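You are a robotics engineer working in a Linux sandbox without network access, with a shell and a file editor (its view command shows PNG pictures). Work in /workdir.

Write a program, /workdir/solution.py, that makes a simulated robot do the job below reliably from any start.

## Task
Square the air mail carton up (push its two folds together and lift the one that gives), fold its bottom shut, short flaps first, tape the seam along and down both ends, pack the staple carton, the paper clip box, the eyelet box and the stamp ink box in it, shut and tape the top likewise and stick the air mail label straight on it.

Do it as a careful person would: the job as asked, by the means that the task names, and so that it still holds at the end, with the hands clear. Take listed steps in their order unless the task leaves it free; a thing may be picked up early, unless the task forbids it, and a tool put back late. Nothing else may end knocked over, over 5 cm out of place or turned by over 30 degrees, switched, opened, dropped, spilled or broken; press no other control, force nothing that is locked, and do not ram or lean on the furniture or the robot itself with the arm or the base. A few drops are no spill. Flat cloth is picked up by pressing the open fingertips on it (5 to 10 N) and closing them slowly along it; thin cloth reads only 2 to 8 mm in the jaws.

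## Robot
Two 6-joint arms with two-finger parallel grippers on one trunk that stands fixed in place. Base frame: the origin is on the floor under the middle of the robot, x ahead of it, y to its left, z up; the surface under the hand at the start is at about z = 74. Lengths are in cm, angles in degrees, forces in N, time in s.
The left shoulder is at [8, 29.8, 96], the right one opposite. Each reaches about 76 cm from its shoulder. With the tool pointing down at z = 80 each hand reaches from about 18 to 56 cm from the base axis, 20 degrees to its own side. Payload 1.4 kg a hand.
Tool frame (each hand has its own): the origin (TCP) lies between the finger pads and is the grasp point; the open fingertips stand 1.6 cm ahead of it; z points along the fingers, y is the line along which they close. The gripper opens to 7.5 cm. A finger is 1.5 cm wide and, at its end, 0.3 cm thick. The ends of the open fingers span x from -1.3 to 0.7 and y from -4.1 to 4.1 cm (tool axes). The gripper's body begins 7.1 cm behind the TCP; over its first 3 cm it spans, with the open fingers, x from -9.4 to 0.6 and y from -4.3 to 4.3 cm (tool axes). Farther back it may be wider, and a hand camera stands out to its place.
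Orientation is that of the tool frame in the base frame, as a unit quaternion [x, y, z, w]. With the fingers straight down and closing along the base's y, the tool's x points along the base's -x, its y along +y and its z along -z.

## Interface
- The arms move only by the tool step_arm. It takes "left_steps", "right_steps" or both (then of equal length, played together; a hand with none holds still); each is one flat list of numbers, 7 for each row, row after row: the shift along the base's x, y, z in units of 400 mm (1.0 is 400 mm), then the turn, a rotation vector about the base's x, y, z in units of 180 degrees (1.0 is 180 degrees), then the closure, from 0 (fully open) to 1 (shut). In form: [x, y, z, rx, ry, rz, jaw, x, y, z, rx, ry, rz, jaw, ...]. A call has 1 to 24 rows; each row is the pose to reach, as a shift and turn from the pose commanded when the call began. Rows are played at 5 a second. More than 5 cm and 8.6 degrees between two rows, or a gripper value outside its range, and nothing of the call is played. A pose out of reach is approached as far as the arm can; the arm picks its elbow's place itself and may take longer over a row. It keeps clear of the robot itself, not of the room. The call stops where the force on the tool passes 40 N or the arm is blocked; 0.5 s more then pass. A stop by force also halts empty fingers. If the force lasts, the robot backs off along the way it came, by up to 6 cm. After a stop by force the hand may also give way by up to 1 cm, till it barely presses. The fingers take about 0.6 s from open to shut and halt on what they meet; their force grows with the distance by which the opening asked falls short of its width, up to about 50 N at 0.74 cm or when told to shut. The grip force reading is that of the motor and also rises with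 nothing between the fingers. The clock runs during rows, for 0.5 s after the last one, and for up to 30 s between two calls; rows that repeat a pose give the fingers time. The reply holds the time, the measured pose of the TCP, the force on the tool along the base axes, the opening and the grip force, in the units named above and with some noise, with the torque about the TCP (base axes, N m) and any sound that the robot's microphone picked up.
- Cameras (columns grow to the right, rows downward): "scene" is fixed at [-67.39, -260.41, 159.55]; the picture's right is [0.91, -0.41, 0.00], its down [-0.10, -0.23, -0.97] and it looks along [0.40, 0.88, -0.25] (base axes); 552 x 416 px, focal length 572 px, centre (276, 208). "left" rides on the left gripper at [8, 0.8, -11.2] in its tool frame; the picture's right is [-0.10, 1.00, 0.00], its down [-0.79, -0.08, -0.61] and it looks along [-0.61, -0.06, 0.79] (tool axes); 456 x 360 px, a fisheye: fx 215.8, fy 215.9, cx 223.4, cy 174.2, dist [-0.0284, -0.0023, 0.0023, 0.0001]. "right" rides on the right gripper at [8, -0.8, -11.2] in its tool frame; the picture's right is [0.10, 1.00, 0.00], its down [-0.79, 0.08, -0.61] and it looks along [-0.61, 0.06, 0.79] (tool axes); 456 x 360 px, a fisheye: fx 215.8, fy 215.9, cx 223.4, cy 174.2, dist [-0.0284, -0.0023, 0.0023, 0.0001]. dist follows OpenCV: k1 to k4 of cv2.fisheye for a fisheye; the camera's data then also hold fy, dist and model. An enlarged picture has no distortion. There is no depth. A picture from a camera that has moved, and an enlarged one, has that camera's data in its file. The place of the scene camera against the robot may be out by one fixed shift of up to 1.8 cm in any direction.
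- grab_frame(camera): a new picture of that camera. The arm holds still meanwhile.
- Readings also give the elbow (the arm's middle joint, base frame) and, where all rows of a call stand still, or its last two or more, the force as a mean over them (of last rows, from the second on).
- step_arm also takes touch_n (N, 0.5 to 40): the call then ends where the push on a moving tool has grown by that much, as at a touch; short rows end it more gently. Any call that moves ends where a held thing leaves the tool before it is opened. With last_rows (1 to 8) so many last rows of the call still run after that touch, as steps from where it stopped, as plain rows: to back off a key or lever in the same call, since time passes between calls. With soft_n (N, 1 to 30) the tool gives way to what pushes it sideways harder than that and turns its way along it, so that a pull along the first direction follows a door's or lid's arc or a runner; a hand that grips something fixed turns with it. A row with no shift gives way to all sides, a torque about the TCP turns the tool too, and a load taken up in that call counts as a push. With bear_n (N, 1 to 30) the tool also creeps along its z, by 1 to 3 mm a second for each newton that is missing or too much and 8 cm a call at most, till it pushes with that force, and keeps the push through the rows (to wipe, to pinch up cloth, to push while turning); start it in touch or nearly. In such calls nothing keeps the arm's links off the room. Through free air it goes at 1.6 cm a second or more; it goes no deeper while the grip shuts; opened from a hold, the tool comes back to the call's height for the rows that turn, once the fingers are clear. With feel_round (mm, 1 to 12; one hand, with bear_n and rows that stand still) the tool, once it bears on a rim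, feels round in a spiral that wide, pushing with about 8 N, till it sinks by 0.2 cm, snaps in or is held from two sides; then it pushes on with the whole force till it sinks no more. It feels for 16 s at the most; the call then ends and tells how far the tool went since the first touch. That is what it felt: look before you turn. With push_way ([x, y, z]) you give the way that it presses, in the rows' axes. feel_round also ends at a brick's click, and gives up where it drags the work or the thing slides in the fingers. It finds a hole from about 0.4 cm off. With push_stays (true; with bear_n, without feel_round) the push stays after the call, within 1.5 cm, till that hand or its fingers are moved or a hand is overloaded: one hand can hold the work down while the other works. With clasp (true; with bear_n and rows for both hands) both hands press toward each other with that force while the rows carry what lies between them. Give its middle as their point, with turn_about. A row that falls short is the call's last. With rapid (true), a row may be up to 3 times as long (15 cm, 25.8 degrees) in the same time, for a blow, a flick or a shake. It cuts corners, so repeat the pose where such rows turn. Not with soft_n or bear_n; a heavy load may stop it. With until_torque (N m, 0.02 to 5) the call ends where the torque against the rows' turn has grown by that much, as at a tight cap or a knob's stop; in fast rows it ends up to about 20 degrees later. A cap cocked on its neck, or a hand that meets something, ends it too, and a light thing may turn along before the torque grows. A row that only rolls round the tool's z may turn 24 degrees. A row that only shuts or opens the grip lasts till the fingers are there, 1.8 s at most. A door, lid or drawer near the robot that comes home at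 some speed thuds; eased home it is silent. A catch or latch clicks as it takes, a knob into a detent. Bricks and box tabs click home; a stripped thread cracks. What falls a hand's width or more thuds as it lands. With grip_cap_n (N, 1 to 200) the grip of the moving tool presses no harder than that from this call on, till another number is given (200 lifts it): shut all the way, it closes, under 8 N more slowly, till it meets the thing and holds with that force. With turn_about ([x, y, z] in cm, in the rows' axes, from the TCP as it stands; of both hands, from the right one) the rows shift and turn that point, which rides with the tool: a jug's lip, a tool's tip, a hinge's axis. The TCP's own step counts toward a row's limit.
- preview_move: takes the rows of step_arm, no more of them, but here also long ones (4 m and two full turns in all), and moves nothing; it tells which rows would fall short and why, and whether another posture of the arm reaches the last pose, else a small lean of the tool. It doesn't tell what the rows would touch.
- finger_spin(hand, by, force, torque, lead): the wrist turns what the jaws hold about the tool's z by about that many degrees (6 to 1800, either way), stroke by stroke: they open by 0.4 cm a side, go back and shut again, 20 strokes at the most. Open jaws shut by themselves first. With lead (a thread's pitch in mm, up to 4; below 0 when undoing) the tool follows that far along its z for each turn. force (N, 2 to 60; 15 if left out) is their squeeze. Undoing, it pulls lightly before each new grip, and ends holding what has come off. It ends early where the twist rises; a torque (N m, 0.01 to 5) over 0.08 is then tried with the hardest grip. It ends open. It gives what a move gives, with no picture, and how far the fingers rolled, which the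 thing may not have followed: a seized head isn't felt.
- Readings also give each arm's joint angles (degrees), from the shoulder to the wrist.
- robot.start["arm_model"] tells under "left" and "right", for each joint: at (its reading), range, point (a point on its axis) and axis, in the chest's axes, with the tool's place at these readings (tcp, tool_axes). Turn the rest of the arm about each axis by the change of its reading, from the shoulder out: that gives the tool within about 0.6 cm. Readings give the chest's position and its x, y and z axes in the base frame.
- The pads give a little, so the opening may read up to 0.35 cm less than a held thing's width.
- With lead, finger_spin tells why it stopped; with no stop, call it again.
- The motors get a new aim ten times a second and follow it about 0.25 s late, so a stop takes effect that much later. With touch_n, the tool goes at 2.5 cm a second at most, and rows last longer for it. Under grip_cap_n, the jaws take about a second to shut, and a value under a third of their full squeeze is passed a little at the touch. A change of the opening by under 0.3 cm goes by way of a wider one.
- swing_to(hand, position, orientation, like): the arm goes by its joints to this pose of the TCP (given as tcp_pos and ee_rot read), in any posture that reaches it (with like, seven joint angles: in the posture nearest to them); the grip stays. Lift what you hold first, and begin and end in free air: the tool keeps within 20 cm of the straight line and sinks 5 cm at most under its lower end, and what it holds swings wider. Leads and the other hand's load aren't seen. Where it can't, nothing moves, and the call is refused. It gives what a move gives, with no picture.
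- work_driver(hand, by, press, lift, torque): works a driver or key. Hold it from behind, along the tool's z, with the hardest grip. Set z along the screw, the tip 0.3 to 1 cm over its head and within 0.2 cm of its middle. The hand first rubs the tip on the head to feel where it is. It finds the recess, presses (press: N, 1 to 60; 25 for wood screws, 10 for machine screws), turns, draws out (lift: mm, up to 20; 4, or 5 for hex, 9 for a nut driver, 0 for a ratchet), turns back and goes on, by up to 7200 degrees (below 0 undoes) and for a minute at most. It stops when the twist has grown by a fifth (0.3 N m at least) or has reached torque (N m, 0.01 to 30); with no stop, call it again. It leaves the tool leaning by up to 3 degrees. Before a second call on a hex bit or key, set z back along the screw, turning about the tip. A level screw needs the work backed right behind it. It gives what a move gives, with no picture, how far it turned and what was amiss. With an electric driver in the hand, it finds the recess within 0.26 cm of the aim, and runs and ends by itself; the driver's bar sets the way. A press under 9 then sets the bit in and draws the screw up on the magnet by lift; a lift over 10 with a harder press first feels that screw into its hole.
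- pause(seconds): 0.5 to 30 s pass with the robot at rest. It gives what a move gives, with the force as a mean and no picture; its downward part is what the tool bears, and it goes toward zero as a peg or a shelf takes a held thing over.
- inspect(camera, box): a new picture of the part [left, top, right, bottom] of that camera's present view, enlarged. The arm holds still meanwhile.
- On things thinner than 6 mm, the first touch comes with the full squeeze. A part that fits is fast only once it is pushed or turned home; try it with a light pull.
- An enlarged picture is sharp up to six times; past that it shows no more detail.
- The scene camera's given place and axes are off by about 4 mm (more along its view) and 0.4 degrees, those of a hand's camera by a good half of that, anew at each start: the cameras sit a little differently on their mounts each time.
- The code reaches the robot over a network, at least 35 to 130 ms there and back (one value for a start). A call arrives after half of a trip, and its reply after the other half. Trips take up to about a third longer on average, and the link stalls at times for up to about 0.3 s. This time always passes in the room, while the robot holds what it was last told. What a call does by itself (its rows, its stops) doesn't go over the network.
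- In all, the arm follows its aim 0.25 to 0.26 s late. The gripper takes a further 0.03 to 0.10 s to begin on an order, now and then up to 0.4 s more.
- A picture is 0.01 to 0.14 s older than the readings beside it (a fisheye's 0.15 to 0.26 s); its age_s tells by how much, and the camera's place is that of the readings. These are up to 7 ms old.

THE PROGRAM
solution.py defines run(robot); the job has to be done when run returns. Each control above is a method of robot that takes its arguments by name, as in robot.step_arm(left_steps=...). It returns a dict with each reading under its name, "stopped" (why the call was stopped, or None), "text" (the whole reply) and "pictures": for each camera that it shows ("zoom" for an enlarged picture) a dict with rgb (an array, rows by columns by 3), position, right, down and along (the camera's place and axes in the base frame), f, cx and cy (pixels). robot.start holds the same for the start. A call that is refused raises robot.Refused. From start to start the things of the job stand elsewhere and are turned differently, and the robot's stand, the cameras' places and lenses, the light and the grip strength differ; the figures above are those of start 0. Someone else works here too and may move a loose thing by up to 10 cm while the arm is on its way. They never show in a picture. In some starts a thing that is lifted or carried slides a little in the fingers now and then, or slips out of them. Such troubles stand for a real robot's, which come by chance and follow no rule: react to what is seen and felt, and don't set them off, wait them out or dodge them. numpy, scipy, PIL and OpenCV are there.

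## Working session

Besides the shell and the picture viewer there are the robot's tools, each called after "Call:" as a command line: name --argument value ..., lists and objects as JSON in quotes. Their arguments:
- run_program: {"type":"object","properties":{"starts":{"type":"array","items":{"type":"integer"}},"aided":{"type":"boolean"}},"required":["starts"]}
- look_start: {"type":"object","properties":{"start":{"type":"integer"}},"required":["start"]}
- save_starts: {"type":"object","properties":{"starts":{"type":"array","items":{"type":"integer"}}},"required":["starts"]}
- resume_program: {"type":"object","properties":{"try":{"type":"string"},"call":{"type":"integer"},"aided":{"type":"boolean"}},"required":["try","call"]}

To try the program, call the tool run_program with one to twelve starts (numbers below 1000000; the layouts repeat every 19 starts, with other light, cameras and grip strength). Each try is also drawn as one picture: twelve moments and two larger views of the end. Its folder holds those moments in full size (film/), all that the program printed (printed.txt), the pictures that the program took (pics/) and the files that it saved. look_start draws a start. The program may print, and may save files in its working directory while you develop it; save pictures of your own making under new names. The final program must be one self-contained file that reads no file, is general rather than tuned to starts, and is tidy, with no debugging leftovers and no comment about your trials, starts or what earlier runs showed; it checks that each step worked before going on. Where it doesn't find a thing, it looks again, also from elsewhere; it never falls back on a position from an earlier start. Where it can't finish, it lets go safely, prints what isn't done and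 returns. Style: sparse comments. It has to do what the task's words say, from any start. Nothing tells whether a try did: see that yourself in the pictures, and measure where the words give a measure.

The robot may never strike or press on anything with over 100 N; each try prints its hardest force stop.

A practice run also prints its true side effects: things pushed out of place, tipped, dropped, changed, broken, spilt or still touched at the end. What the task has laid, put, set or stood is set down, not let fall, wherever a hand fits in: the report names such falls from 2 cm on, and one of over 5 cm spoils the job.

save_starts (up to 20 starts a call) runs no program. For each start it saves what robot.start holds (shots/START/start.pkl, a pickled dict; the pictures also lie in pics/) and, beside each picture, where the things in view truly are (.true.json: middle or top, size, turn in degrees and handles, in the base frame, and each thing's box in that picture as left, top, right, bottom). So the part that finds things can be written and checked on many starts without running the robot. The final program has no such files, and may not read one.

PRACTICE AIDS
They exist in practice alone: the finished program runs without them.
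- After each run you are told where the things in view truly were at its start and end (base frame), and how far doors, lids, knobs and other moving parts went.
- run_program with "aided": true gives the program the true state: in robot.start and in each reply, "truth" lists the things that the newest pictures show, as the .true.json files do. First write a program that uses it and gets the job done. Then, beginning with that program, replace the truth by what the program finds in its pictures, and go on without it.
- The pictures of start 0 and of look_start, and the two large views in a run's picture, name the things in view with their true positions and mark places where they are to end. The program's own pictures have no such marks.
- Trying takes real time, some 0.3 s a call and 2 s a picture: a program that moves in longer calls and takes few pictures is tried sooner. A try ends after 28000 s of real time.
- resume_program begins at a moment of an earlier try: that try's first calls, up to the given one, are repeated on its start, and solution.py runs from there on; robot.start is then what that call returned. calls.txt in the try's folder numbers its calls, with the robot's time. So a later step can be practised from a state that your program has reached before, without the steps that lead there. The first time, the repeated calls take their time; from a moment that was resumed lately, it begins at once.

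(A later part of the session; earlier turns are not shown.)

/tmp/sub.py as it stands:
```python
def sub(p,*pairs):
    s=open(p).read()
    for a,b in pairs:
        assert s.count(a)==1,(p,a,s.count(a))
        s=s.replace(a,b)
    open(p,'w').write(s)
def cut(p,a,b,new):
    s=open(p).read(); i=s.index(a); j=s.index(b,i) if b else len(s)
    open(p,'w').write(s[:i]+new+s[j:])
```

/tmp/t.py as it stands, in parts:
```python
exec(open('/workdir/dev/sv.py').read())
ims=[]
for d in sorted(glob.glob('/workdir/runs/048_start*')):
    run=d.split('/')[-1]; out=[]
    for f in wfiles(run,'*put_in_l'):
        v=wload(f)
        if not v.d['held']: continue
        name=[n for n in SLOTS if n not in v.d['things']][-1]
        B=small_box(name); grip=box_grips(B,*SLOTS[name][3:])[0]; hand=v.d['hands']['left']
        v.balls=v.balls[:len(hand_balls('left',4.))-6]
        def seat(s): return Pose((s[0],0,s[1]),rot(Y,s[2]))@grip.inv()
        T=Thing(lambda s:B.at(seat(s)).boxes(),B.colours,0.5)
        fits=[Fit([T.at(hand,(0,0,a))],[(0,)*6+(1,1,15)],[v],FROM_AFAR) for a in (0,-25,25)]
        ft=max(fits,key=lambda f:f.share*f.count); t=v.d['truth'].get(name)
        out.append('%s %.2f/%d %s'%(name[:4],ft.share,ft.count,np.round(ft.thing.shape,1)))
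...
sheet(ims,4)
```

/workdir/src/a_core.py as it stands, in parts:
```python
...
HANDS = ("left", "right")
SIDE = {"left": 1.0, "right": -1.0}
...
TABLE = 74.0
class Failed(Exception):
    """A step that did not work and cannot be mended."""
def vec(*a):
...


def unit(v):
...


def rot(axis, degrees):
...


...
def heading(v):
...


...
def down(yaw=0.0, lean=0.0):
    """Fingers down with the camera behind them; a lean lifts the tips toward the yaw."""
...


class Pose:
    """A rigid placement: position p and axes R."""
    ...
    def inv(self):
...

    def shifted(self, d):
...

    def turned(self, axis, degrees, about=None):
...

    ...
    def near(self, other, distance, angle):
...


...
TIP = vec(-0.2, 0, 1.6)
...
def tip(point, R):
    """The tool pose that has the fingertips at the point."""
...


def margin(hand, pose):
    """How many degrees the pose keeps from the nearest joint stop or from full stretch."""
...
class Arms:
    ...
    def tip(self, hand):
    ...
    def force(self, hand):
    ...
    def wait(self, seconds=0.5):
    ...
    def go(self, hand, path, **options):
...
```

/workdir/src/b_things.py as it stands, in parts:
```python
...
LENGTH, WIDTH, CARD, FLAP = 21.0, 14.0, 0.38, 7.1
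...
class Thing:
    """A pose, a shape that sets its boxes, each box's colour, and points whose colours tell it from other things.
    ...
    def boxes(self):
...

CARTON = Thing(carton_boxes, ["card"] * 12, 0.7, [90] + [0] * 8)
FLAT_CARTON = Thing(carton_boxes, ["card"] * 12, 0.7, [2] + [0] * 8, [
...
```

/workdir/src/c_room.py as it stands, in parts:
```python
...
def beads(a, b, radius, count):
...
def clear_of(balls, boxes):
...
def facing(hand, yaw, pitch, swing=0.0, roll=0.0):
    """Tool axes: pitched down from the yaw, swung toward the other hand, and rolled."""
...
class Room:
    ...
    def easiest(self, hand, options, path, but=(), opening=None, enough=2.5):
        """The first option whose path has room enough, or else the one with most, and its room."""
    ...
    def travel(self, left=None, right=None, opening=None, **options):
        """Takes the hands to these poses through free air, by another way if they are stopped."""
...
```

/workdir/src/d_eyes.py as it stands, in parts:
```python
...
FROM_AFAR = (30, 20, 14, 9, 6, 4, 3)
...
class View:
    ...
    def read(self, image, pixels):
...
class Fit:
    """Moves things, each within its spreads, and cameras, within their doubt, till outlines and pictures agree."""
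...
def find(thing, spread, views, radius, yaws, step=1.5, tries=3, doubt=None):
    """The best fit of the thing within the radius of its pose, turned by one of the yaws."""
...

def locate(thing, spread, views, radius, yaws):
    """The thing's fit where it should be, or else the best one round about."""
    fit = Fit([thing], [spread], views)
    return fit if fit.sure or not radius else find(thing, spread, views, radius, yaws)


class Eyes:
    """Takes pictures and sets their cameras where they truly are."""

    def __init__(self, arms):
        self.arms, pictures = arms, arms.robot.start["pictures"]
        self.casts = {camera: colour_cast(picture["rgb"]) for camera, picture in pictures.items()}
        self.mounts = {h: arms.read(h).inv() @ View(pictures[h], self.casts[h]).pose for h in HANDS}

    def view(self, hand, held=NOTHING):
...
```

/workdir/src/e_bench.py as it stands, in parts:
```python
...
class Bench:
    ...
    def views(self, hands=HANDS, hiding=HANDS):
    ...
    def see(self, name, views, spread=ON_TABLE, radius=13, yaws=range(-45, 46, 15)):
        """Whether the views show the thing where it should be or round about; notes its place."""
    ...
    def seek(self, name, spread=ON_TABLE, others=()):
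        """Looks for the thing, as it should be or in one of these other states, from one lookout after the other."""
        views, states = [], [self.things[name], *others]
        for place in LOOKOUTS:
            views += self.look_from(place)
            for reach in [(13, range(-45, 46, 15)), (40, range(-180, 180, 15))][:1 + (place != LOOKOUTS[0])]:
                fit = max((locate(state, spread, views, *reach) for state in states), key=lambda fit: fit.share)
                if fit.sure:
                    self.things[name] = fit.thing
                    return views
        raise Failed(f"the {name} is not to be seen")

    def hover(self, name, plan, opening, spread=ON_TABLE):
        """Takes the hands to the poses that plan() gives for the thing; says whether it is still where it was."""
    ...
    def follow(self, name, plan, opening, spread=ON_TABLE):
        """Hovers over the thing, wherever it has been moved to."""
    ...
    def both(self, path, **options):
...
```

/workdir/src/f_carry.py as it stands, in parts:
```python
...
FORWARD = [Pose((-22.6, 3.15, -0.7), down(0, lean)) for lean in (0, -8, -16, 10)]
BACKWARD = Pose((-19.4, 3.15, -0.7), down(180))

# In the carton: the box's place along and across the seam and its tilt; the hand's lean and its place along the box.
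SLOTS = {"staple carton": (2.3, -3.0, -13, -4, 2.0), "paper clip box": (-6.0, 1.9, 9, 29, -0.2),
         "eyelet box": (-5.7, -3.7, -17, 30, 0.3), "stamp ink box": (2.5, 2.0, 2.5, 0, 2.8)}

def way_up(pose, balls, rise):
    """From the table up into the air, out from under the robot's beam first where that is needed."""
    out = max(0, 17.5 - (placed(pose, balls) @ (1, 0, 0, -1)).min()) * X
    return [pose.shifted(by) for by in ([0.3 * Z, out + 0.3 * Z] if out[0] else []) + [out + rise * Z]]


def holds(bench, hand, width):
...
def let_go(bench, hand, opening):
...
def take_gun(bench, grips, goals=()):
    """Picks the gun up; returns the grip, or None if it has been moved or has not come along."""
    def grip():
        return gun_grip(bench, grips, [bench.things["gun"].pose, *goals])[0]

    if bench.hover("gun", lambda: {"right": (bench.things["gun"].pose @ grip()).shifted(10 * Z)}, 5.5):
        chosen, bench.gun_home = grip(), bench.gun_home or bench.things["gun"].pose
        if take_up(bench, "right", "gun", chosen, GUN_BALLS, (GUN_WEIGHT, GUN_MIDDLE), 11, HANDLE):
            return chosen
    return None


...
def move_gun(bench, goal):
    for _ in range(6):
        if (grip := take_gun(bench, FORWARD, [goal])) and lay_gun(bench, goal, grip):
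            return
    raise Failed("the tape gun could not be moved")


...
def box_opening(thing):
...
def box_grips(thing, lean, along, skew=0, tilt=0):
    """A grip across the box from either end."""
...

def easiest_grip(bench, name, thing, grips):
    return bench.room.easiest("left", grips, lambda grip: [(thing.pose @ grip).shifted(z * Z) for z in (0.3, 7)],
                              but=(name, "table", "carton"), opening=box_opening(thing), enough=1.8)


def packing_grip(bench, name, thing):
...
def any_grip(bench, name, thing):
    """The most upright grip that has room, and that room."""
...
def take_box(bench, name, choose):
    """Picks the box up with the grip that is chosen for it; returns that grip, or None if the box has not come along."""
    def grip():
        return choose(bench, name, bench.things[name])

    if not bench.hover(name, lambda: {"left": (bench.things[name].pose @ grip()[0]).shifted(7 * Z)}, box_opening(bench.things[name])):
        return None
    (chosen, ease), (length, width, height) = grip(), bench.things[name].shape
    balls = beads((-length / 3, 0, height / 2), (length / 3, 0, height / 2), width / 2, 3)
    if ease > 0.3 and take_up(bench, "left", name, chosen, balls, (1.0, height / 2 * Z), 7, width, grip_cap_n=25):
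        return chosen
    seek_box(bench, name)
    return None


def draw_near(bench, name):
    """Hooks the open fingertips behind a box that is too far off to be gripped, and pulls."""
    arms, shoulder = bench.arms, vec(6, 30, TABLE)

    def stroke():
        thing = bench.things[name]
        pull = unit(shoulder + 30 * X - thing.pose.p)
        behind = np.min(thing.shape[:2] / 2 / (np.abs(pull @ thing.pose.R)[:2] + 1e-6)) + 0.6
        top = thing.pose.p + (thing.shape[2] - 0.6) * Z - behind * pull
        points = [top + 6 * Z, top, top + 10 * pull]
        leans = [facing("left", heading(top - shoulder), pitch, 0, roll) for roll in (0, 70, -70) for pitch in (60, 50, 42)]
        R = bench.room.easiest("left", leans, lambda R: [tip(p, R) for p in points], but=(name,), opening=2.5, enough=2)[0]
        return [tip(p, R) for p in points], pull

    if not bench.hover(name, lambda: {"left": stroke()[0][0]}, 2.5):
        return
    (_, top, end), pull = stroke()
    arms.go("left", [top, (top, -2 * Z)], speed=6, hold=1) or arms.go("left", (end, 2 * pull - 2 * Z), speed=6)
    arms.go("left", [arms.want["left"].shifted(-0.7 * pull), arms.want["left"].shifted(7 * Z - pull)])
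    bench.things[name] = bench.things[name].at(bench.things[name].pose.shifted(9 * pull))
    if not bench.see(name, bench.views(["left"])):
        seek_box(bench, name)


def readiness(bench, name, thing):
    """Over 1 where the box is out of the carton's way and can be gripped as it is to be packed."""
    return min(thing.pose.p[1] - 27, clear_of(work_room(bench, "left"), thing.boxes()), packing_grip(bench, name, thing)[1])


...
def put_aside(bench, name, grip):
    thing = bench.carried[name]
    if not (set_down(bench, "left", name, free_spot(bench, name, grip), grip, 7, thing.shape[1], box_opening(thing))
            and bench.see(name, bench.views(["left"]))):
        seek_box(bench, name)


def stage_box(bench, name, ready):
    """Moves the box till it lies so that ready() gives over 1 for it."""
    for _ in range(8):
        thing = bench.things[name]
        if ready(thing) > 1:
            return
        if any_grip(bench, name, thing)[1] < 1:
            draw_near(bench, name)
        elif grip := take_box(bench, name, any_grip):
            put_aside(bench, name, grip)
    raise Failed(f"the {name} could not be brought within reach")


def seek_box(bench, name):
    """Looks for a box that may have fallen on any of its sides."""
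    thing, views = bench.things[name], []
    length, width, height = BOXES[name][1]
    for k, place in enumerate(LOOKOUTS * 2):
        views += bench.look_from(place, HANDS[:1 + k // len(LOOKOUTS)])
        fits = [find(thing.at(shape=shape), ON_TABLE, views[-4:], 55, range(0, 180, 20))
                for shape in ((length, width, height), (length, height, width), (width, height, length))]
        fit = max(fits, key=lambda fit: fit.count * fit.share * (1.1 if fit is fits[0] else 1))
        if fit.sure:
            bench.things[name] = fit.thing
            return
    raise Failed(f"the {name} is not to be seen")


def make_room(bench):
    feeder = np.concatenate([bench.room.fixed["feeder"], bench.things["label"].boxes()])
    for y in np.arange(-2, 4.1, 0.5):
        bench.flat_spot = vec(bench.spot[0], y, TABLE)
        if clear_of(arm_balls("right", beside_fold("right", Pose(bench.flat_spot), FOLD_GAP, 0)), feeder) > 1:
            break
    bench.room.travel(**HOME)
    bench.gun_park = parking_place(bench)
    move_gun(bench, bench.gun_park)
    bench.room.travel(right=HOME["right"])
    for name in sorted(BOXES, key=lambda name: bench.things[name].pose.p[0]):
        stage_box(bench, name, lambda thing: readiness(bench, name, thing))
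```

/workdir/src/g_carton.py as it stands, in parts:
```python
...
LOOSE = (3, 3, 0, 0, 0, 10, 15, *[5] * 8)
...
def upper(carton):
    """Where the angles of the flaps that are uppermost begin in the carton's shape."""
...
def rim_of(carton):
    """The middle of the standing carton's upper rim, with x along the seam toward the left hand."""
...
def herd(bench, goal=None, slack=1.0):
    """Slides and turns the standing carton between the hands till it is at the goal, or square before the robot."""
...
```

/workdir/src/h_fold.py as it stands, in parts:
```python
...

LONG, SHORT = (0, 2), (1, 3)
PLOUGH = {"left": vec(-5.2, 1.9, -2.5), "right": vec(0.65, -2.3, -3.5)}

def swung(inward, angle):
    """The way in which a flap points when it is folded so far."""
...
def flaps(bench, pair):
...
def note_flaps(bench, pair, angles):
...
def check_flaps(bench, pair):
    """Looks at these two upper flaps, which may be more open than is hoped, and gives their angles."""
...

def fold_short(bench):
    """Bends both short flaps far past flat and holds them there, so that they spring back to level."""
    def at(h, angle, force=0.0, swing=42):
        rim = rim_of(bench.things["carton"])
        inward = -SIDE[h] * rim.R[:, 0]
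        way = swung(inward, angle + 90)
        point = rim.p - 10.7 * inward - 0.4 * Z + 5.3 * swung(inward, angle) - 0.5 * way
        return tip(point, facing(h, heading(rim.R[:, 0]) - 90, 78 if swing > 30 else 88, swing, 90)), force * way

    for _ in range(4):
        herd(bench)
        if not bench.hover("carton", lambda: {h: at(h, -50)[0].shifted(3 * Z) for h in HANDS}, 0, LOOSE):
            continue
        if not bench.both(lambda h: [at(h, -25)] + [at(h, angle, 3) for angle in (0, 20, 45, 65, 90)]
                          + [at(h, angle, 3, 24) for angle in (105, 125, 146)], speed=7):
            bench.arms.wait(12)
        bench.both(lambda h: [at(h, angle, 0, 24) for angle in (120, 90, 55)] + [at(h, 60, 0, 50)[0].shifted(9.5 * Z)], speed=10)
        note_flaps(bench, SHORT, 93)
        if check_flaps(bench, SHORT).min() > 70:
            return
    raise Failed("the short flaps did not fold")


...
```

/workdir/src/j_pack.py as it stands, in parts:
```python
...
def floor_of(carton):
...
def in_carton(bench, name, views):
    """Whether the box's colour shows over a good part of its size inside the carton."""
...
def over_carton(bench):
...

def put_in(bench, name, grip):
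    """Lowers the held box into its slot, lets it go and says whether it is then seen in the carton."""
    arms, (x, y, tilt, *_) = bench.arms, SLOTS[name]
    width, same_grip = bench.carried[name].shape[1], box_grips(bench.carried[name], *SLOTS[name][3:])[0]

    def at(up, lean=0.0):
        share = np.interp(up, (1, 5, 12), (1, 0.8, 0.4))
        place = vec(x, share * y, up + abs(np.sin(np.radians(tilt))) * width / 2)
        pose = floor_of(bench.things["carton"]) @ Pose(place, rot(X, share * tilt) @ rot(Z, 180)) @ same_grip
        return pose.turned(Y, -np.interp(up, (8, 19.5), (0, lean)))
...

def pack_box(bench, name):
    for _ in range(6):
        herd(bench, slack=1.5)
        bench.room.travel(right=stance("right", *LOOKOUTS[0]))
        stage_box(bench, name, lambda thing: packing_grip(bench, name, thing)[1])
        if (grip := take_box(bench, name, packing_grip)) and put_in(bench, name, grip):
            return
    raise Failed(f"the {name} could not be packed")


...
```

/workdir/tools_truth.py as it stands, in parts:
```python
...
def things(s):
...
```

View /workdir/pics/m.png

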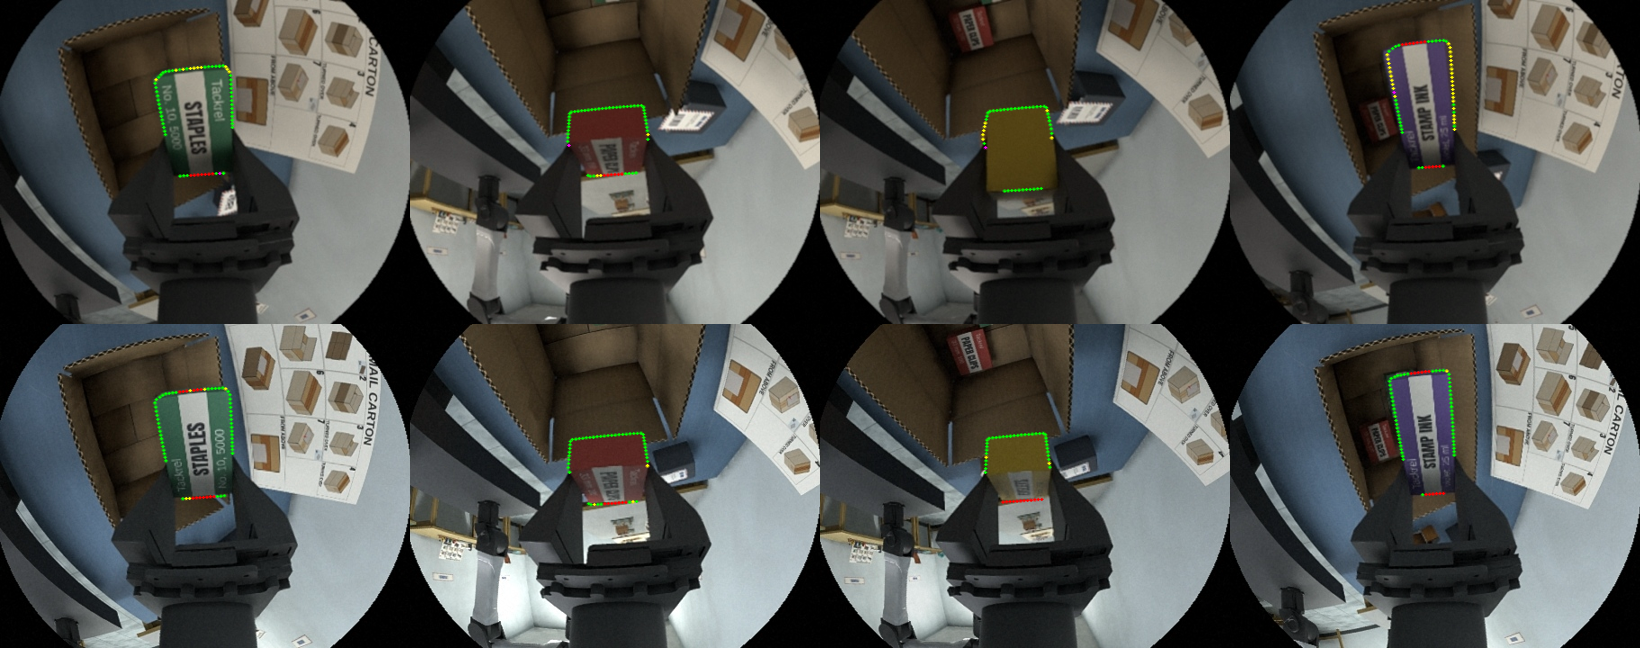

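```bash
cd /workdir && sed -i 's/for a in (0,-25,25)\]/for a in (0,)]/; s/(0,)\*6+(1,1,15)\],\[v\],FROM_AFAR/(0,)*6+(.6,.4,6)],[v],(14,9,6,4,3)/' /tmp/t.py && python3 /tmp/t.py
```

```text
59 stap 0.80/43 [-0.2 -0.   0.5] | pape 0.83/34 [-0.   0.  -0.4] | eyel 0.74/29 [ 0.2 -0.1  0.6] | stam 0.73/41 [ 0.1  0.  -3.9]
60 
62 stap 0.68/36 [-0.3 -0.1 -0.1] | pape 0.84/38 [-0.2  0.1  0.1] | eyel 0.76/28 [  0.2  -0.9 -17.8] | stam 0.77/44 [ 0.2 -0.1  2.3]
64 stap 0.75/40 [-0.3 -0.2  0.3] | pape 0.78/35 [-0.1  0.   0.1] | eyel 0.74/29 [-0.1 -0.1 -2.1] | stam 0.81/43 [-0.1 -0.  -1.6]
65 stap 0.81/43 [-0.2 -0.1  0.8] | pape 0.82/36 [-0.2  0.1 -1. ] | eyel 0.69/27 [-0.2 -0.   0.7] | stam 0.84/47 [0.  0.1 0.5]
67 stap 0.67/37 [-0.1  0.1  0.1] | pape 0.84/37 [-0.1  0.2 -0.7] | eyel 0.72/28 [-0.1  0.1  1.7] | stam 0.75/40 [ 0.   0.1 -3. ]
68 stap 0.84/47 [ 0.  -0.2  0.4] | pape 0.73/32 [-0.1 -0.  -1.4] | eyel 0.72/28 [-0.2 -0.1 -1.9] | stam 0.79/42 [-0.1 -0.1  0. ]
69 stap 0.73/40 [-0.1 -0.  -3.3] | pape 0.82/37 [0.1 0.2 1.4] | eyel 0.80/32 [0.5 0.8 6.6] | stam 0.80/45 [ 0.1  0.  -0.2]
70 stap 0.75/41 [ 0.  -0.1  0.2] | pape 0.79/34 [-0.2  0.  -2. ] | eyel 0.69/27 [-0.1 -0.1  0. ] | stam 0.80/45 [ 0.1 -0.  -0.3]
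71 stap 0.00/0 [ 0. -0.  0.] | stap 0.69/37 [-0.5 -0.1  1.5] | pape 0.83/39 [-0.3 -0.1  0.7] | eyel 0.76/32 [ 0.1  0.1 -2. ] | stam 0.80/48 [-0.   0.   0.1]
72 stap 0.65/36 [-0.2 -0.1  6.1] | pape 0.77/36 [-0.   0.1 -2.2] | eyel 0.75/30 [-0.  -0.1 -2.2] | stam 0.78/42 [ 0.  -0.  -0.5]
74 stap 0.73/40 [-0.2 -0.2  1. ] | pape 0.77/34 [-0.  -0.1 -1.3] | eyel 0.68/26 [-0.1 -0.1  0.6] | stam 0.80/43 [-0.1 -0.  -1.4]
```

```bash
cd /workdir && python3 - <<'EOF'
exec(open('/tmp/sub.py').read())
p='src/d_eyes.py'
cut(p,"def locate","class Eyes",'''def locate(thing, spread, views, radius, yaws):
    """The thing's fit where it should be, or else the best one round about, on whichever side it lies."""
    fit = Fit([thing], [spread], views)
    if radius and not fit.sure:
        fit = find(thing, spread, views, radius, yaws)
    if fit.share > 0.75:
        return fit
    fits = [fit] + [find(side.at(fit.thing.pose), spread, views, 4, range(0, 180, 20), 1.0) for side in thing.sides]
    return max(fits, key=lambda fit: fit.count * fit.share * (1.15 if lies_flat(fit.thing) else 1)) if thing.sides else fit


''')
sub('src/b_things.py',('''CARTON = Thing(carton_boxes, ["card"] * 12, 0.7, [90]''','''def lies_flat(small):
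    return small.shape[2] <= small.shape[1] + 0.01


CARTON = Thing(carton_boxes, ["card"] * 12, 0.7, [90]'''))
sub('src/e_bench.py',("(40, range(-180, 180, 15))]","(55, range(-180, 180, 15))]"))
p='src/f_carry.py'
cut(p,"SLOTS = ","\n\ndef way_up",'''SLOTS = {"staple carton": (2.3, 1.2, 1, -1, 2.3), "paper clip box": (-6.0, 1.8, 8.5, 31, 0.2),
         "eyelet box": (-6.4, -3.8, -19, 34, 0.2), "stamp ink box": (1.4, -4.2, -18, -5, 0.9)}
''')
sub(p,('''def easiest_grip(bench, name, thing, grips):
    return bench.room.easiest("left", grips, lambda grip: [(thing.pose @ grip).shifted(z * Z) for z in (0.3, 7)],
                              but=(name, "table", "carton"), opening=box_opening(thing), enough=1.8)
''','''def easiest_grip(bench, name, thing, grips):
    low = (name, "table") + ("carton",) * int(bench.things["carton"].shape[0] < 45)
    return bench.room.easiest("left", grips, lambda grip: [(thing.pose @ grip).shifted(z * Z) for z in (0.3, 7)],
                              but=low, opening=box_opening(thing), enough=1.8)
'''),('''    if not bench.hover(name, lambda: {"left": (bench.things[name].pose @ grip()[0]).shifted(7 * Z)}, box_opening(bench.things[name])):
        return None
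''','''    if not (bench.hover(name, lambda: {"left": (bench.things[name].pose @ grip()[0]).shifted(7 * Z)},
                        box_opening(bench.things[name])) and lies_flat(bench.things[name])):
        return None
'''),('''        return chosen
    seek_box(bench, name)
''','''        return chosen
    bench.seek(name)
'''),('''            and bench.see(name, bench.views(["left"]))):
        seek_box(bench, name)
''','''            and bench.see(name, bench.views(["left"]))):
        bench.seek(name)
'''),('''        if ready(thing) > 1:
            return
        if any_grip(bench, name, thing)[1] < 1:
            draw_near(bench, name)
''','''        if not lies_flat(thing):
            drag_box(bench, name, tipping, 0)
        elif ready(thing) > 1:
            return
        elif any_grip(bench, name, thing)[1] < 1:
            drag_box(bench, name, hooking, 2.5)
'''))
cut(p,"def draw_near","def readiness",'''def hooking(bench, name):
    """Where the fingertips catch behind a far box, and where they pull it."""
    thing = bench.things[name]
    pull = unit(HANDY - thing.pose.p)
    behind = np.min(thing.shape[:2] / 2 / (np.abs(pull @ thing.pose.R)[:2] + 1e-6)) + 0.6
    return thing.pose.p + (thing.shape[2] - 0.6) * Z - behind * pull, 10 * pull


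def tipping(bench, name):
    """Where the fingertips press on a box that stands on edge, and where they pull it over."""
    pose, height = bench.things[name].pose, bench.things[name].shape[2]
    obstacles = bench.room.obstacles((name, "table"))
    pull = max((pose.R[:, 1], -pose.R[:, 1]), key=lambda pull: pull @ unit(HANDY - pose.p)
               + min(clear_of(beads(pose.p + 4 * pull, pose.p + (height + 1) * pull, 2, 2), obstacles), 3))
    return pose.p + height * Z + 0.3 * pull, height * (0.9 * pull - 0.3 * Z)


def drag_box(bench, name, way, opening):
    arms = bench.arms

    def stroke():
        top, pull = way(bench, name)
        points = [top + 6 * Z, top, top + pull]
        leans = [facing("left", heading(top - (6, 30, 0)), pitch, 0, roll)
                 for roll in (0, 70, -70) for pitch in (75, 60, 50, 42)[opening > 0:]]
        R = bench.room.easiest("left", leans, lambda R: [tip(p, R) for p in points], (name,), opening, 2)[0]
        return [tip(p, R) for p in points]

    if not bench.hover(name, lambda: {"left": stroke()[0]}, opening):
        return
    (_, top, end), thing = stroke(), bench.things[name]
    pull = (end.p - top.p) * (1, 1, 0)
    if not arms.go("left", [top, (top, -2.5 * Z)], speed=6, hold=1):
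        arms.go("left", (end, 2 * unit(pull) - 2 * Z), speed=5)
    arms.go("left", [arms.want["left"].shifted(-0.7 * unit(pull)), arms.want["left"].shifted(7 * Z - unit(pull))])
    bench.things[name] = thing.sides[0].at(thing.pose.shifted(0.9 * pull))
    if not bench.see(name, bench.views(["left"]), yaws=range(0, 180, 15)):
        bench.seek(name)


''')
cut(p,"def seek_box","def make_room","")
sub(p,("BACKWARD = Pose((-19.4, 3.15, -0.7), down(180))\n","BACKWARD = Pose((-19.4, 3.15, -0.7), down(180))\nHANDY = vec(36, 30, TABLE)\n"))

p='src/j_pack.py'
cut(p,"def put_in","def pack_box",'''def sits_well(bench, name, grip):
    """Whether the held box is seen to lie in the fingers as it was gripped."""
    thing = bench.carried[name]
    held = Thing(lambda s: thing.at(Pose((s[0], 0, s[1]), rot(Y, s[2])) @ grip.inv()).boxes(), thing.colours, 0.5, (0, 0, 0))
    fit = Fit([held.at(bench.arms.pose("left"))], [(0,) * 6 + (0.6, 0.4, 6)], bench.views(["left"], hiding=()), FROM_AFAR[2:])
    return fit.sure and np.all(np.abs(fit.thing.shape) < (0.8, 0.9, 10))


def put_in(bench, name, grip, wary):
    """Lowers the held box into its slot, lets it go and says whether it is then seen in the carton."""
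    arms, (x, y, tilt, *_) = bench.arms, SLOTS[name]
    width, same_grip = bench.carried[name].shape[1], box_grips(bench.carried[name], *SLOTS[name][3:])[0]

    def at(up, lean=0.0, aside=0.0):
        share = np.interp(up, (1, 5, 12), (1, 0.8, 0.4))
        place = vec(x, share * y, up + abs(np.sin(np.radians(tilt))) * width / 2) + aside * np.sign((x, y, 0))
        pose = floor_of(bench.things["carton"]) @ Pose(place, rot(X, share * tilt) @ rot(Z, 180)) @ same_grip
        return pose.turned(Y, -np.interp(up, (8, 19.5), (0, lean)))

    def shaft():
        lean = max((0, 8, 16, 24, 32), key=lambda lean: min(margin("left", at(19.5, lean)), margin("left", at(14, lean)), 20))
        return [at(up, lean) for up in (19.5, 15, 12, 8, 5)]

    steady = bench.hover("carton", lambda: {"left": shaft()[0]}, None, LOOSE)
    if holds(bench, "left", width):
        if not steady or wary and not sits_well(bench, name, grip):
            put_aside(bench, name, grip)
            return False
        arms.go("left", shaft(), speed=8)
        arms.go("left", [at(1), at(0)], speed=3.5, hold=1)
        if arms.pose("left").p[2] > at(1.4).p[2]:
            arms.go("left", [at(4.5), at(4.5, 0, 1), at(1, 0, 1), at(0, 0, 0.5)], speed=3.5, hold=1)
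    let_go(bench, "left", width + 0.7)
    thing = bench.carried.pop(name)
    if arms.tip("left")[2] < TABLE + 19:
        arms.go("left", [at(1)] + shaft()[::-1], speed=9, hold=1)
    if in_carton(bench, name, bench.views(["left"])):
        return True
    bench.room.travel(left=over_carton(bench), opening=0, hold=1)
    if in_carton(bench, name, bench.views(["left"])):
        return True
    bench.things[name] = thing
    bench.seek(name)
    return False


''')
sub(p,("    for _ in range(6):\n        herd","    for attempt in range(7):\n        herd"),("put_in(bench, name, grip):\n            return","put_in(bench, name, grip, attempt < 3):\n            return"))

p='src/h_fold.py'
cut(p,"def fold_short",None,'''def spread_long(bench):
    """Bends the long flaps outward from within, out of the short ones' way."""
    def at(h, out, up, force=(0, 0)):
        rim = rim_of(bench.things["carton"])
        R = facing(h, heading(rim.R[:, 0]) - 90, 84 + 12 * SIDE[h], 42, 90)
        return tip(rim @ (2.5 * SIDE[h], out * SIDE[h], up), R), rim.R @ (0, force[0] * SIDE[h], force[1])

    def arc(h):
        last = -18 - 0.5 * max(flaps(bench, LONG).max(), 0)
        return [at(h, 6.7 - 4.6 * np.sin(a), 4.6 * np.cos(a), (3 * np.cos(a), 3 * np.sin(a)))
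                for a in np.radians(np.linspace(45, last, 5))]

    bench.follow("carton", lambda: {h: at(h, 0, 10)[0] for h in HANDS}, 0, LOOSE)
    if not bench.both(lambda h: [at(h, 0, 3.4)] + arc(h), speed=7):
        bench.arms.wait(3)
    bench.both(lambda h: [at(h, 4, 4.6), at(h, 2, 10)], speed=10)
    note_flaps(bench, LONG, -5)


def fold_short(bench):
    """Bends both short flaps far past flat and holds them there, so that they spring back to level."""
    arms = bench.arms

    def at(h, angle, force=0.0, swing=42):
        rim = rim_of(bench.things["carton"])
        inward = -SIDE[h] * rim.R[:, 0]
        way = swung(inward, angle + 90)
        point = rim.p - 10.7 * inward - 0.4 * Z + 5.3 * swung(inward, angle) - 0.5 * way
        return tip(point, facing(h, heading(rim.R[:, 0]) - 90, 78 if swing > 30 else 88, swing, 90)), force * way

    def jams():
        return bench.both(lambda h: [at(h, -25)] + [at(h, angle, 3) for angle in (0, 20, 45)], speed=7) or not all(
            arms.pose(h).near(arms.want[h], 2.5, 20) for h in HANDS)

    bench.follow("carton", lambda: {h: at(h, -50)[0].shifted(3 * Z) for h in HANDS}, 0, LOOSE)
    if jams():
        bench.both(lambda h: [at(h, -10), at(h, -50)[0].shifted(3 * Z)], speed=10)
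        return False
    if not bench.both(lambda h: [at(h, 65, 3), at(h, 90, 3)] + [at(h, angle, 3, 24) for angle in (105, 125, 146)], speed=7):
        arms.wait(SETTLE)
    bench.both(lambda h: [at(h, angle, 0, 24) for angle in (120, 90, 55)] + [at(h, 60, 0, 50)[0].shifted(9.5 * Z)], speed=10)
    note_flaps(bench, SHORT, 93)
    return check_flaps(bench, SHORT).min() > 70


def fold_long(bench):
    """Ploughs the long flaps down with the sides of the fingers; they spring back to a roof."""
    arms = bench.arms

    def at(h, angle, share=0.0):
        rim = rim_of(bench.things["carton"])
        yaw, inward = heading(rim.R[:, 0]) - 90, -SIDE[h] * rim.R[:, 1]
        slope = np.interp(angle, (0, 30, 50, 70, 85), (45, 50, 62, 78, 86))
        R = facing(h, yaw, slope + 14, 55) if h == "left" else facing(h, yaw, 110 - slope, 55, 45)
        edge = rim @ (2.5 * SIDE[h], 7.2 * SIDE[h], 0) + FLAP * swung(inward, angle)
        way = np.clip(angle + 8, 35, 90)
        return Pose(edge - R @ PLOUGH[h], R), 7 * share / np.cos(np.radians(way - max(angle, 0))) * swung(inward, way + 90)

    first = min(flaps(bench, LONG).min(), 20)
    bench.follow("carton", lambda: {h: at(h, first - 10)[0].shifted(6.5 * Z) for h in HANDS}, 0, LOOSE)
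    arms.point.update(PLOUGH)
    if not (bench.both(lambda h: at(h, first - 10), speed=10) or bench.both(
            lambda h: [at(h, first + rise, share) for rise, share in ((0, 0.3), (8, 0.8), (20, 1))]
            + [at(h, angle, 1) for angle in (42, 55, 70, 88)], speed=4, hold=1)):
        arms.wait(8)
    bench.both(lambda h: [at(h, 70, 0.4), at(h, 50), at(h, 30), at(h, 30)[0].shifted(5 * Z)], speed=8)
    arms.point.update(left=TIP, right=TIP)
    note_flaps(bench, LONG, 52)
    return check_flaps(bench, LONG).min() > 40


def fold_shut(bench):
    for attempt in range(4):
        if attempt or upper(bench.things["carton"]) > 1:
            spread_long(bench)
        if fold_short(bench) and (fold_long(bench) or fold_long(bench)):
            return
    raise Failed("the flaps did not fold")
''')
s=open(p).read()
s=s.replace('''    bench.follow("carton", lambda: {h: at(h, 0, 10)[0] for h in HANDS}, 0, LOOSE)''','''    reach_carton(bench, lambda: {h: at(h, 0, 10)[0] for h in HANDS}, 2)''')
s=s.replace('''    bench.follow("carton", lambda: {h: at(h, -50)[0].shifted(3 * Z) for h in HANDS}, 0, LOOSE)''','''    reach_carton(bench, lambda: {h: at(h, -50)[0].shifted(3 * Z) for h in HANDS}, 1)''')
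s=s.replace('''    bench.follow("carton", lambda: {h: at(h, first - 10)[0].shifted(6.5 * Z) for h in HANDS}, 0, LOOSE)''','''    reach_carton(bench, lambda: {h: at(h, first - 10)[0].shifted(6.5 * Z) for h in HANDS}, 2)''')
s=s.replace('''def spread_long(bench):''','''def reach_carton(bench, plan, slack):
    """Has the carton square before the robot and the shut hands at the planned poses beside it."""
    for _ in range(4):
        herd(bench, slack=slack)
        if bench.hover("carton", plan, 0, LOOSE):
            return
    raise Failed("the carton does not stay where it is seen")


def spread_long(bench):''')
s=s.replace("LONG, SHORT = (0, 2), (1, 3)\n","LONG, SHORT, SETTLE = (0, 2), (1, 3), 12\n")
open(p,'w').write(s)
EOF
grep -n -A45 "==== 10" runs/048_start72/log.txt | cut -c1-190
```

```text
380:==== 10 stick the label on
381-[411] ~herd:14 | l (43.2 16.6 85.9) e(0.1 0.0 0.0) F(-2 -0 -0) w7.5 | r (41.5 -12.8 86.1) e(-0.2 -0.1 0.0) F(-1 -1 1) w0.0  bt=90 ft=90 lb=90 lt=90 lw=87 rb=90 rt=91
382-[413] SEE carton (42.3 2.2 79.3) hd 87  0.78/162 shape(87 85 93 81 93 89 94 89 93) ERR(-0.1 0.1 0.1)(0.1 0.1 -0.3)(-0 -5 4 -9 3 -2 4 -1 2)
383-[414] herd:17 | l (42.9 15.1 81.9) e(-0.0 -0.0 0.0) F(1 1 -0) w7.5 | r (41.6 -11.3 82.2) e(-0.1 -0.1 0.2) F(0 -1 0) w0.0  bt=90 ft=90 lb=90 lt=90 lw=87 rb=90 rt=91
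384-[415] herd:18 | l (42.7 13.1 81.8) e(-0.1 0.0 -0.0) F(0 8 1) w7.5 | r (41.6 -9.0 82.2) e(-0.2 0.1 0.2) F(-2 -8 -0) w0.0  bt=90 ft=90 lb=90 lt=90 lw=87 rb=90 rt=91
385-[416] herd:19 | l (45.7 12.7 81.9) e(-0.2 -0.0 -0.0) F(0 8 -1) w7.5 | r (39.0 -8.5 82.3) e(0.8 -0.1 0.2) F(1 -6 -1) w0.0  bt=90 ft=90 lb=90 lt=90 lw=87 rb=90 rt=91
386-[417] herd:22 | l (45.9 12.7 81.9) e(-0.0 -0.1 -0.0) F(2 6 -1) w7.5 | r (39.0 -8.5 82.3) e(0.8 -0.0 0.2) F(-0 -7 0) w0.0  bt=90 ft=90 lb=90 lt=90 lw=87 rb=90 rt=91
387-[418] herd:22 | l (46.1 12.6 81.8) e(0.1 -0.2 -0.1) F(1 7 -0) w7.5 | r (39.0 -8.5 82.3) e(0.7 -0.0 0.2) F(-1 -6 0) w0.0  bt=90 ft=90 lb=90 lt=90 lw=87 rb=90 rt=91
388-[419] herd:24 | l (47.0 16.1 85.3) e(-0.1 0.0 -0.5) F(0 -0 -0) w7.5 | r (37.0 -11.7 86.2) e(-0.0 0.0 0.1) F(0 2 -1) w0.0  bt=90 ft=90 lb=90 lt=90 lw=87 rb=90 rt=91
389-[421] SEE carton (43.5 2.0 79.3) hd 67  0.74/155 shape(87 86 93 81 93 88 94 88 93) ERR(-0.1 0.2 0.1)(0.1 0.1 -0.2)(0 -4 4 -9 3 -2 4 -2 2)
390-[422] ~stick_label:4 | l (30.7 36.1 99.4) e(0.2 0.1 -0.1) F(2 1 1) w7.5  bb=90 bt=90 fb=90 ft=90 lt=90 rb=90 rt=91
391-[423] ~take_label:3 | r (32.3 -48.1 86.7) e(-0.3 0.0 0.2) F(-0 2 -0) w3.0  bt=90 ft=90 lb=90 lt=90 lw=87
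392-[424] SEE label (41.6 -49.2 81.5) hd -23  0.66/27 ERR(-0.2 -0.4 -0.0)(0.0 0.0 0.0)
393-[425] take_label:7 | r (37.3 -47.8 81.4) e(-0.3 -0.0 -0.1) F(-3 1 0) w3.0  bt=90 ft=90 lb=90 lt=90 lw=87
394-[426] take_label:8 | r (37.1 -47.5 81.2) e(-0.5 0.2 -0.3) F(-5 0 2) w0.0  bt=90 ft=90 lb=90 lt=90 lw=87
395-[427] take_label:9 | r (34.9 -46.5 83.0) e(-0.0 0.0 -0.0) F(1 -0 0) w0.0  bt=90 lb=90 lt=90 lw=87 rt=91
396-[428] take_label:10 | r (34.0 -46.2 93.4) e(0.0 -0.1 -0.1) F(-0 1 -1) w0.0  bt=90 ft=90 lb=90 lt=90 lw=87
397-[430] ~present_label:11 | l (50.5 11.7 93.7) e(-0.1 0.0 0.1) F(-2 0 1) w3.5 | r (47.4 3.4 94.8) e(-0.0 -0.1 0.1) F(1 -0 1) w0.0  bt=90 fb=90 ft=90 lb=90 lt=90 lw=87 rt=91
398-[431] ~present_label:12 | l (50.6 11.7 93.7) e(-0.1 0.0 0.1) F(-2 1 -0) w3.5 | r (47.4 3.4 94.7) e(-0.0 -0.1 0.1) F(1 -1 1) w0.0  bt=90 fb=90 ft=90 lb=90 lt=90 lw=87 rt=91
399-[433] SEE carton (43.3 1.9 79.3) hd 68  0.88/139 shape(87 86 93 81 93 88 94 90 93) ERR(-0.3 0.1 0.1)(0.1 -0.0 -0.0)(-1 -4 3 -9 3 -2 4 0 2)
400-[434] present_label:13 | r (46.1 0.3 92.9) e(0.1 -0.1 -0.3) F(3 0 -0) w0.0  bt=90 fb=90 ft=90 lt=90 lw=87 rb=90 rt=91
401-[436] ~present_label:19 | l (27.8 21.5 103.6) e(0.1 0.2 -0.1) F(2 0 1) w0.0  bt=90 fb=90 ft=90 lt=90 lw=87 rb=90 rt=91
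402-[437] SEE label (41.6 -49.2 81.5) hd -23 UNSURE 0.71/12 ERR(-0.3 -0.3 -0.0)(0.0 0.0 0.0)
403-[438] ~present_label:22 | l (50.5 11.6 93.6) e(0.1 0.1 -0.0) F(-3 0 -1) w3.5  bt=90 fb=90 ft=90 lt=90 lw=87 rb=90 rt=91
404-HELD LABEL 0.71/12 (0.0 0.0 0.0)
405-[439] lay_label:8 | r (46.1 0.3 92.9) e(0.1 -0.1 -0.3) F(2 0 -0) w0.0  bt=90 fb=90 ft=90 lt=90 lw=87 rb=90 rt=91
406-[440] lay_label:9 | r (44.4 -3.5 86.1) e(0.0 -0.1 0.1) F(-0 -0 1) w0.0  bb=90 bt=90 fb=90 ft=90 lt=90 rb=90 rt=91
407-[441] lay_label:10 | l (46.9 3.2 86.8) e(-0.0 -0.0 0.2) F(1 -0 2) w3.5  bt=90 fb=90 ft=90 lt=90 lw=87 rb=90 rt=91
408-[442] dab:1 | l (46.8 3.4 85.1) e(-0.2 0.2 0.2) F(-1 1 10) w3.5  bt=90 fb=90 ft=90 lb=90 lt=90 lw=87 rt=91
409-[443] dab:1 | l (45.8 0.6 85.1) e(-0.1 0.2 0.1) F(-0 1 9) w3.5  bt=90 fb=90 ft=90 lt=90 lw=87 rb=90 rt=91
410-[444] lay_label:14 | r (44.0 -3.7 86.1) e(-0.4 -0.2 -0.4) F(-0 0 -1) w1.4  bt=90 fb=90 ft=90 lt=90 lw=87 rb=90 rt=91
411-[445] lay_label:15 | r (42.9 -6.8 86.2) e(-0.1 -0.1 -0.3) F(2 1 -1) w1.4  bt=90 fb=90 ft=90 lt=90 lw=87 rb=90 rt=91
412-[446] lay_label:16 | r (40.6 -12.3 90.2) e(-0.2 -0.0 -0.3) F(-1 1 -0) w1.4  bt=90 fb=90 ft=90 lb=90 lt=90 lw=87 rt=91
413-[447] dab:1 | l (44.6 -2.3 85.1) e(-0.0 0.2 0.1) F(-1 1 10) w3.5  bb=90 bt=90 fb=90 ft=90 lt=90 rb=90 rt=91
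414-[448] dab:1 | l (43.9 -4.2 85.1) e(0.1 0.1 0.1) F(0 1 10) w3.5  bb=90 bt=90 fb=90 ft=90 lt=90 rb=90 rt=91
415-[449] dab:1 | l (46.1 1.6 85.1) e(-0.1 0.2 0.1) F(-1 -1 8) w3.5  bt=90 fb=90 ft=90 lb=90 lt=90 lw=87 rt=91
416-[450] dab:1 | l (47.8 5.5 85.1) e(0.0 0.3 0.2) F(0 -0 8) w3.5  bt=90 fb=90 ft=90 lb=90 lt=90 lw=87 rt=91
417-[451] lay_label:19 | l (50.4 11.6 93.4) e(-0.0 0.1 -0.2) F(-3 -0 -1) w3.5  bt=90 ft=90 lb=90 lt=90 lw=87 rb=90 rt=91
418-[452] ~check_label:3 | l (27.7 21.6 103.7) e(0.0 0.2 0.1) F(1 0 1) w0.0 | r (27.8 -21.5 103.8) e(0.1 -0.2 0.1) F(1 1 1) w0.0  bt=90 ft=90 lt=90 lw=87 rb=90 rt=91
419-[454] SEE carton (43.4 2.0 79.3) hd 67  0.88/169 shape(87 84 93 83 93 88 94 87 93) ERR(-0.2 0.2 0.1)(0.0 0.1 -0.6)(0 -6 3 -7 3 -2 4 -3 2)
420-[454] SEE label (45.8 0.4 84.6) hd 68 UNSURE 0.20/6 0.26/9 0.33/10 0.27/8 ERR(3.9 49.3 3.1)(0.0 0.0 90.6)
421-[455] ~check_label:3 | l (39.0 34.1 105.6) e(-0.0 0.1 -0.1) F(-2 0 -2) w0.0 | r (38.9 -33.9 105.7) e(-0.1 0.1 0.0) F(-1 -0 -1) w0.0  bt=90 ft=90 lt=90 lw=87 rt=91
422-[457] SEE carton (43.6 2.0 79.3) hd 67  0.90/306 shape(87 82 93 84 92 88 94 86 93) ERR(0.1 0.2 0.1)(0.1 0.2 -0.6)(-0 -8 3 -6 3 -2 4 -4 2)
423-[457] SEE label (45.8 0.4 84.6) hd 68 UNSURE 0.17/14 0.13/11 0.12/10 0.15/12 ERR(3.9 49.3 3.1)(0.0 0.0 90.6)
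424-[458] ~check_label:3 | l (28.6 36.1 100.3) e(0.1 0.1 -0.2) F(0 0 1) w0.0 | r (28.5 -35.9 100.6) e(-0.0 0.1 0.1) F(1 1 2) w0.0  bt=90 lb=90 lt=90 lw=87 rt=91
425-[460] SEE carton (43.7 2.0 79.3) hd 67  0.91/498 shape(87 81 93 85 92 88 94 86 93) ERR(0.1 0.1 0.1)(0.1 -0.1 -0.5)(-0 -9 3 -5 2 -2 4 -4 2)
```

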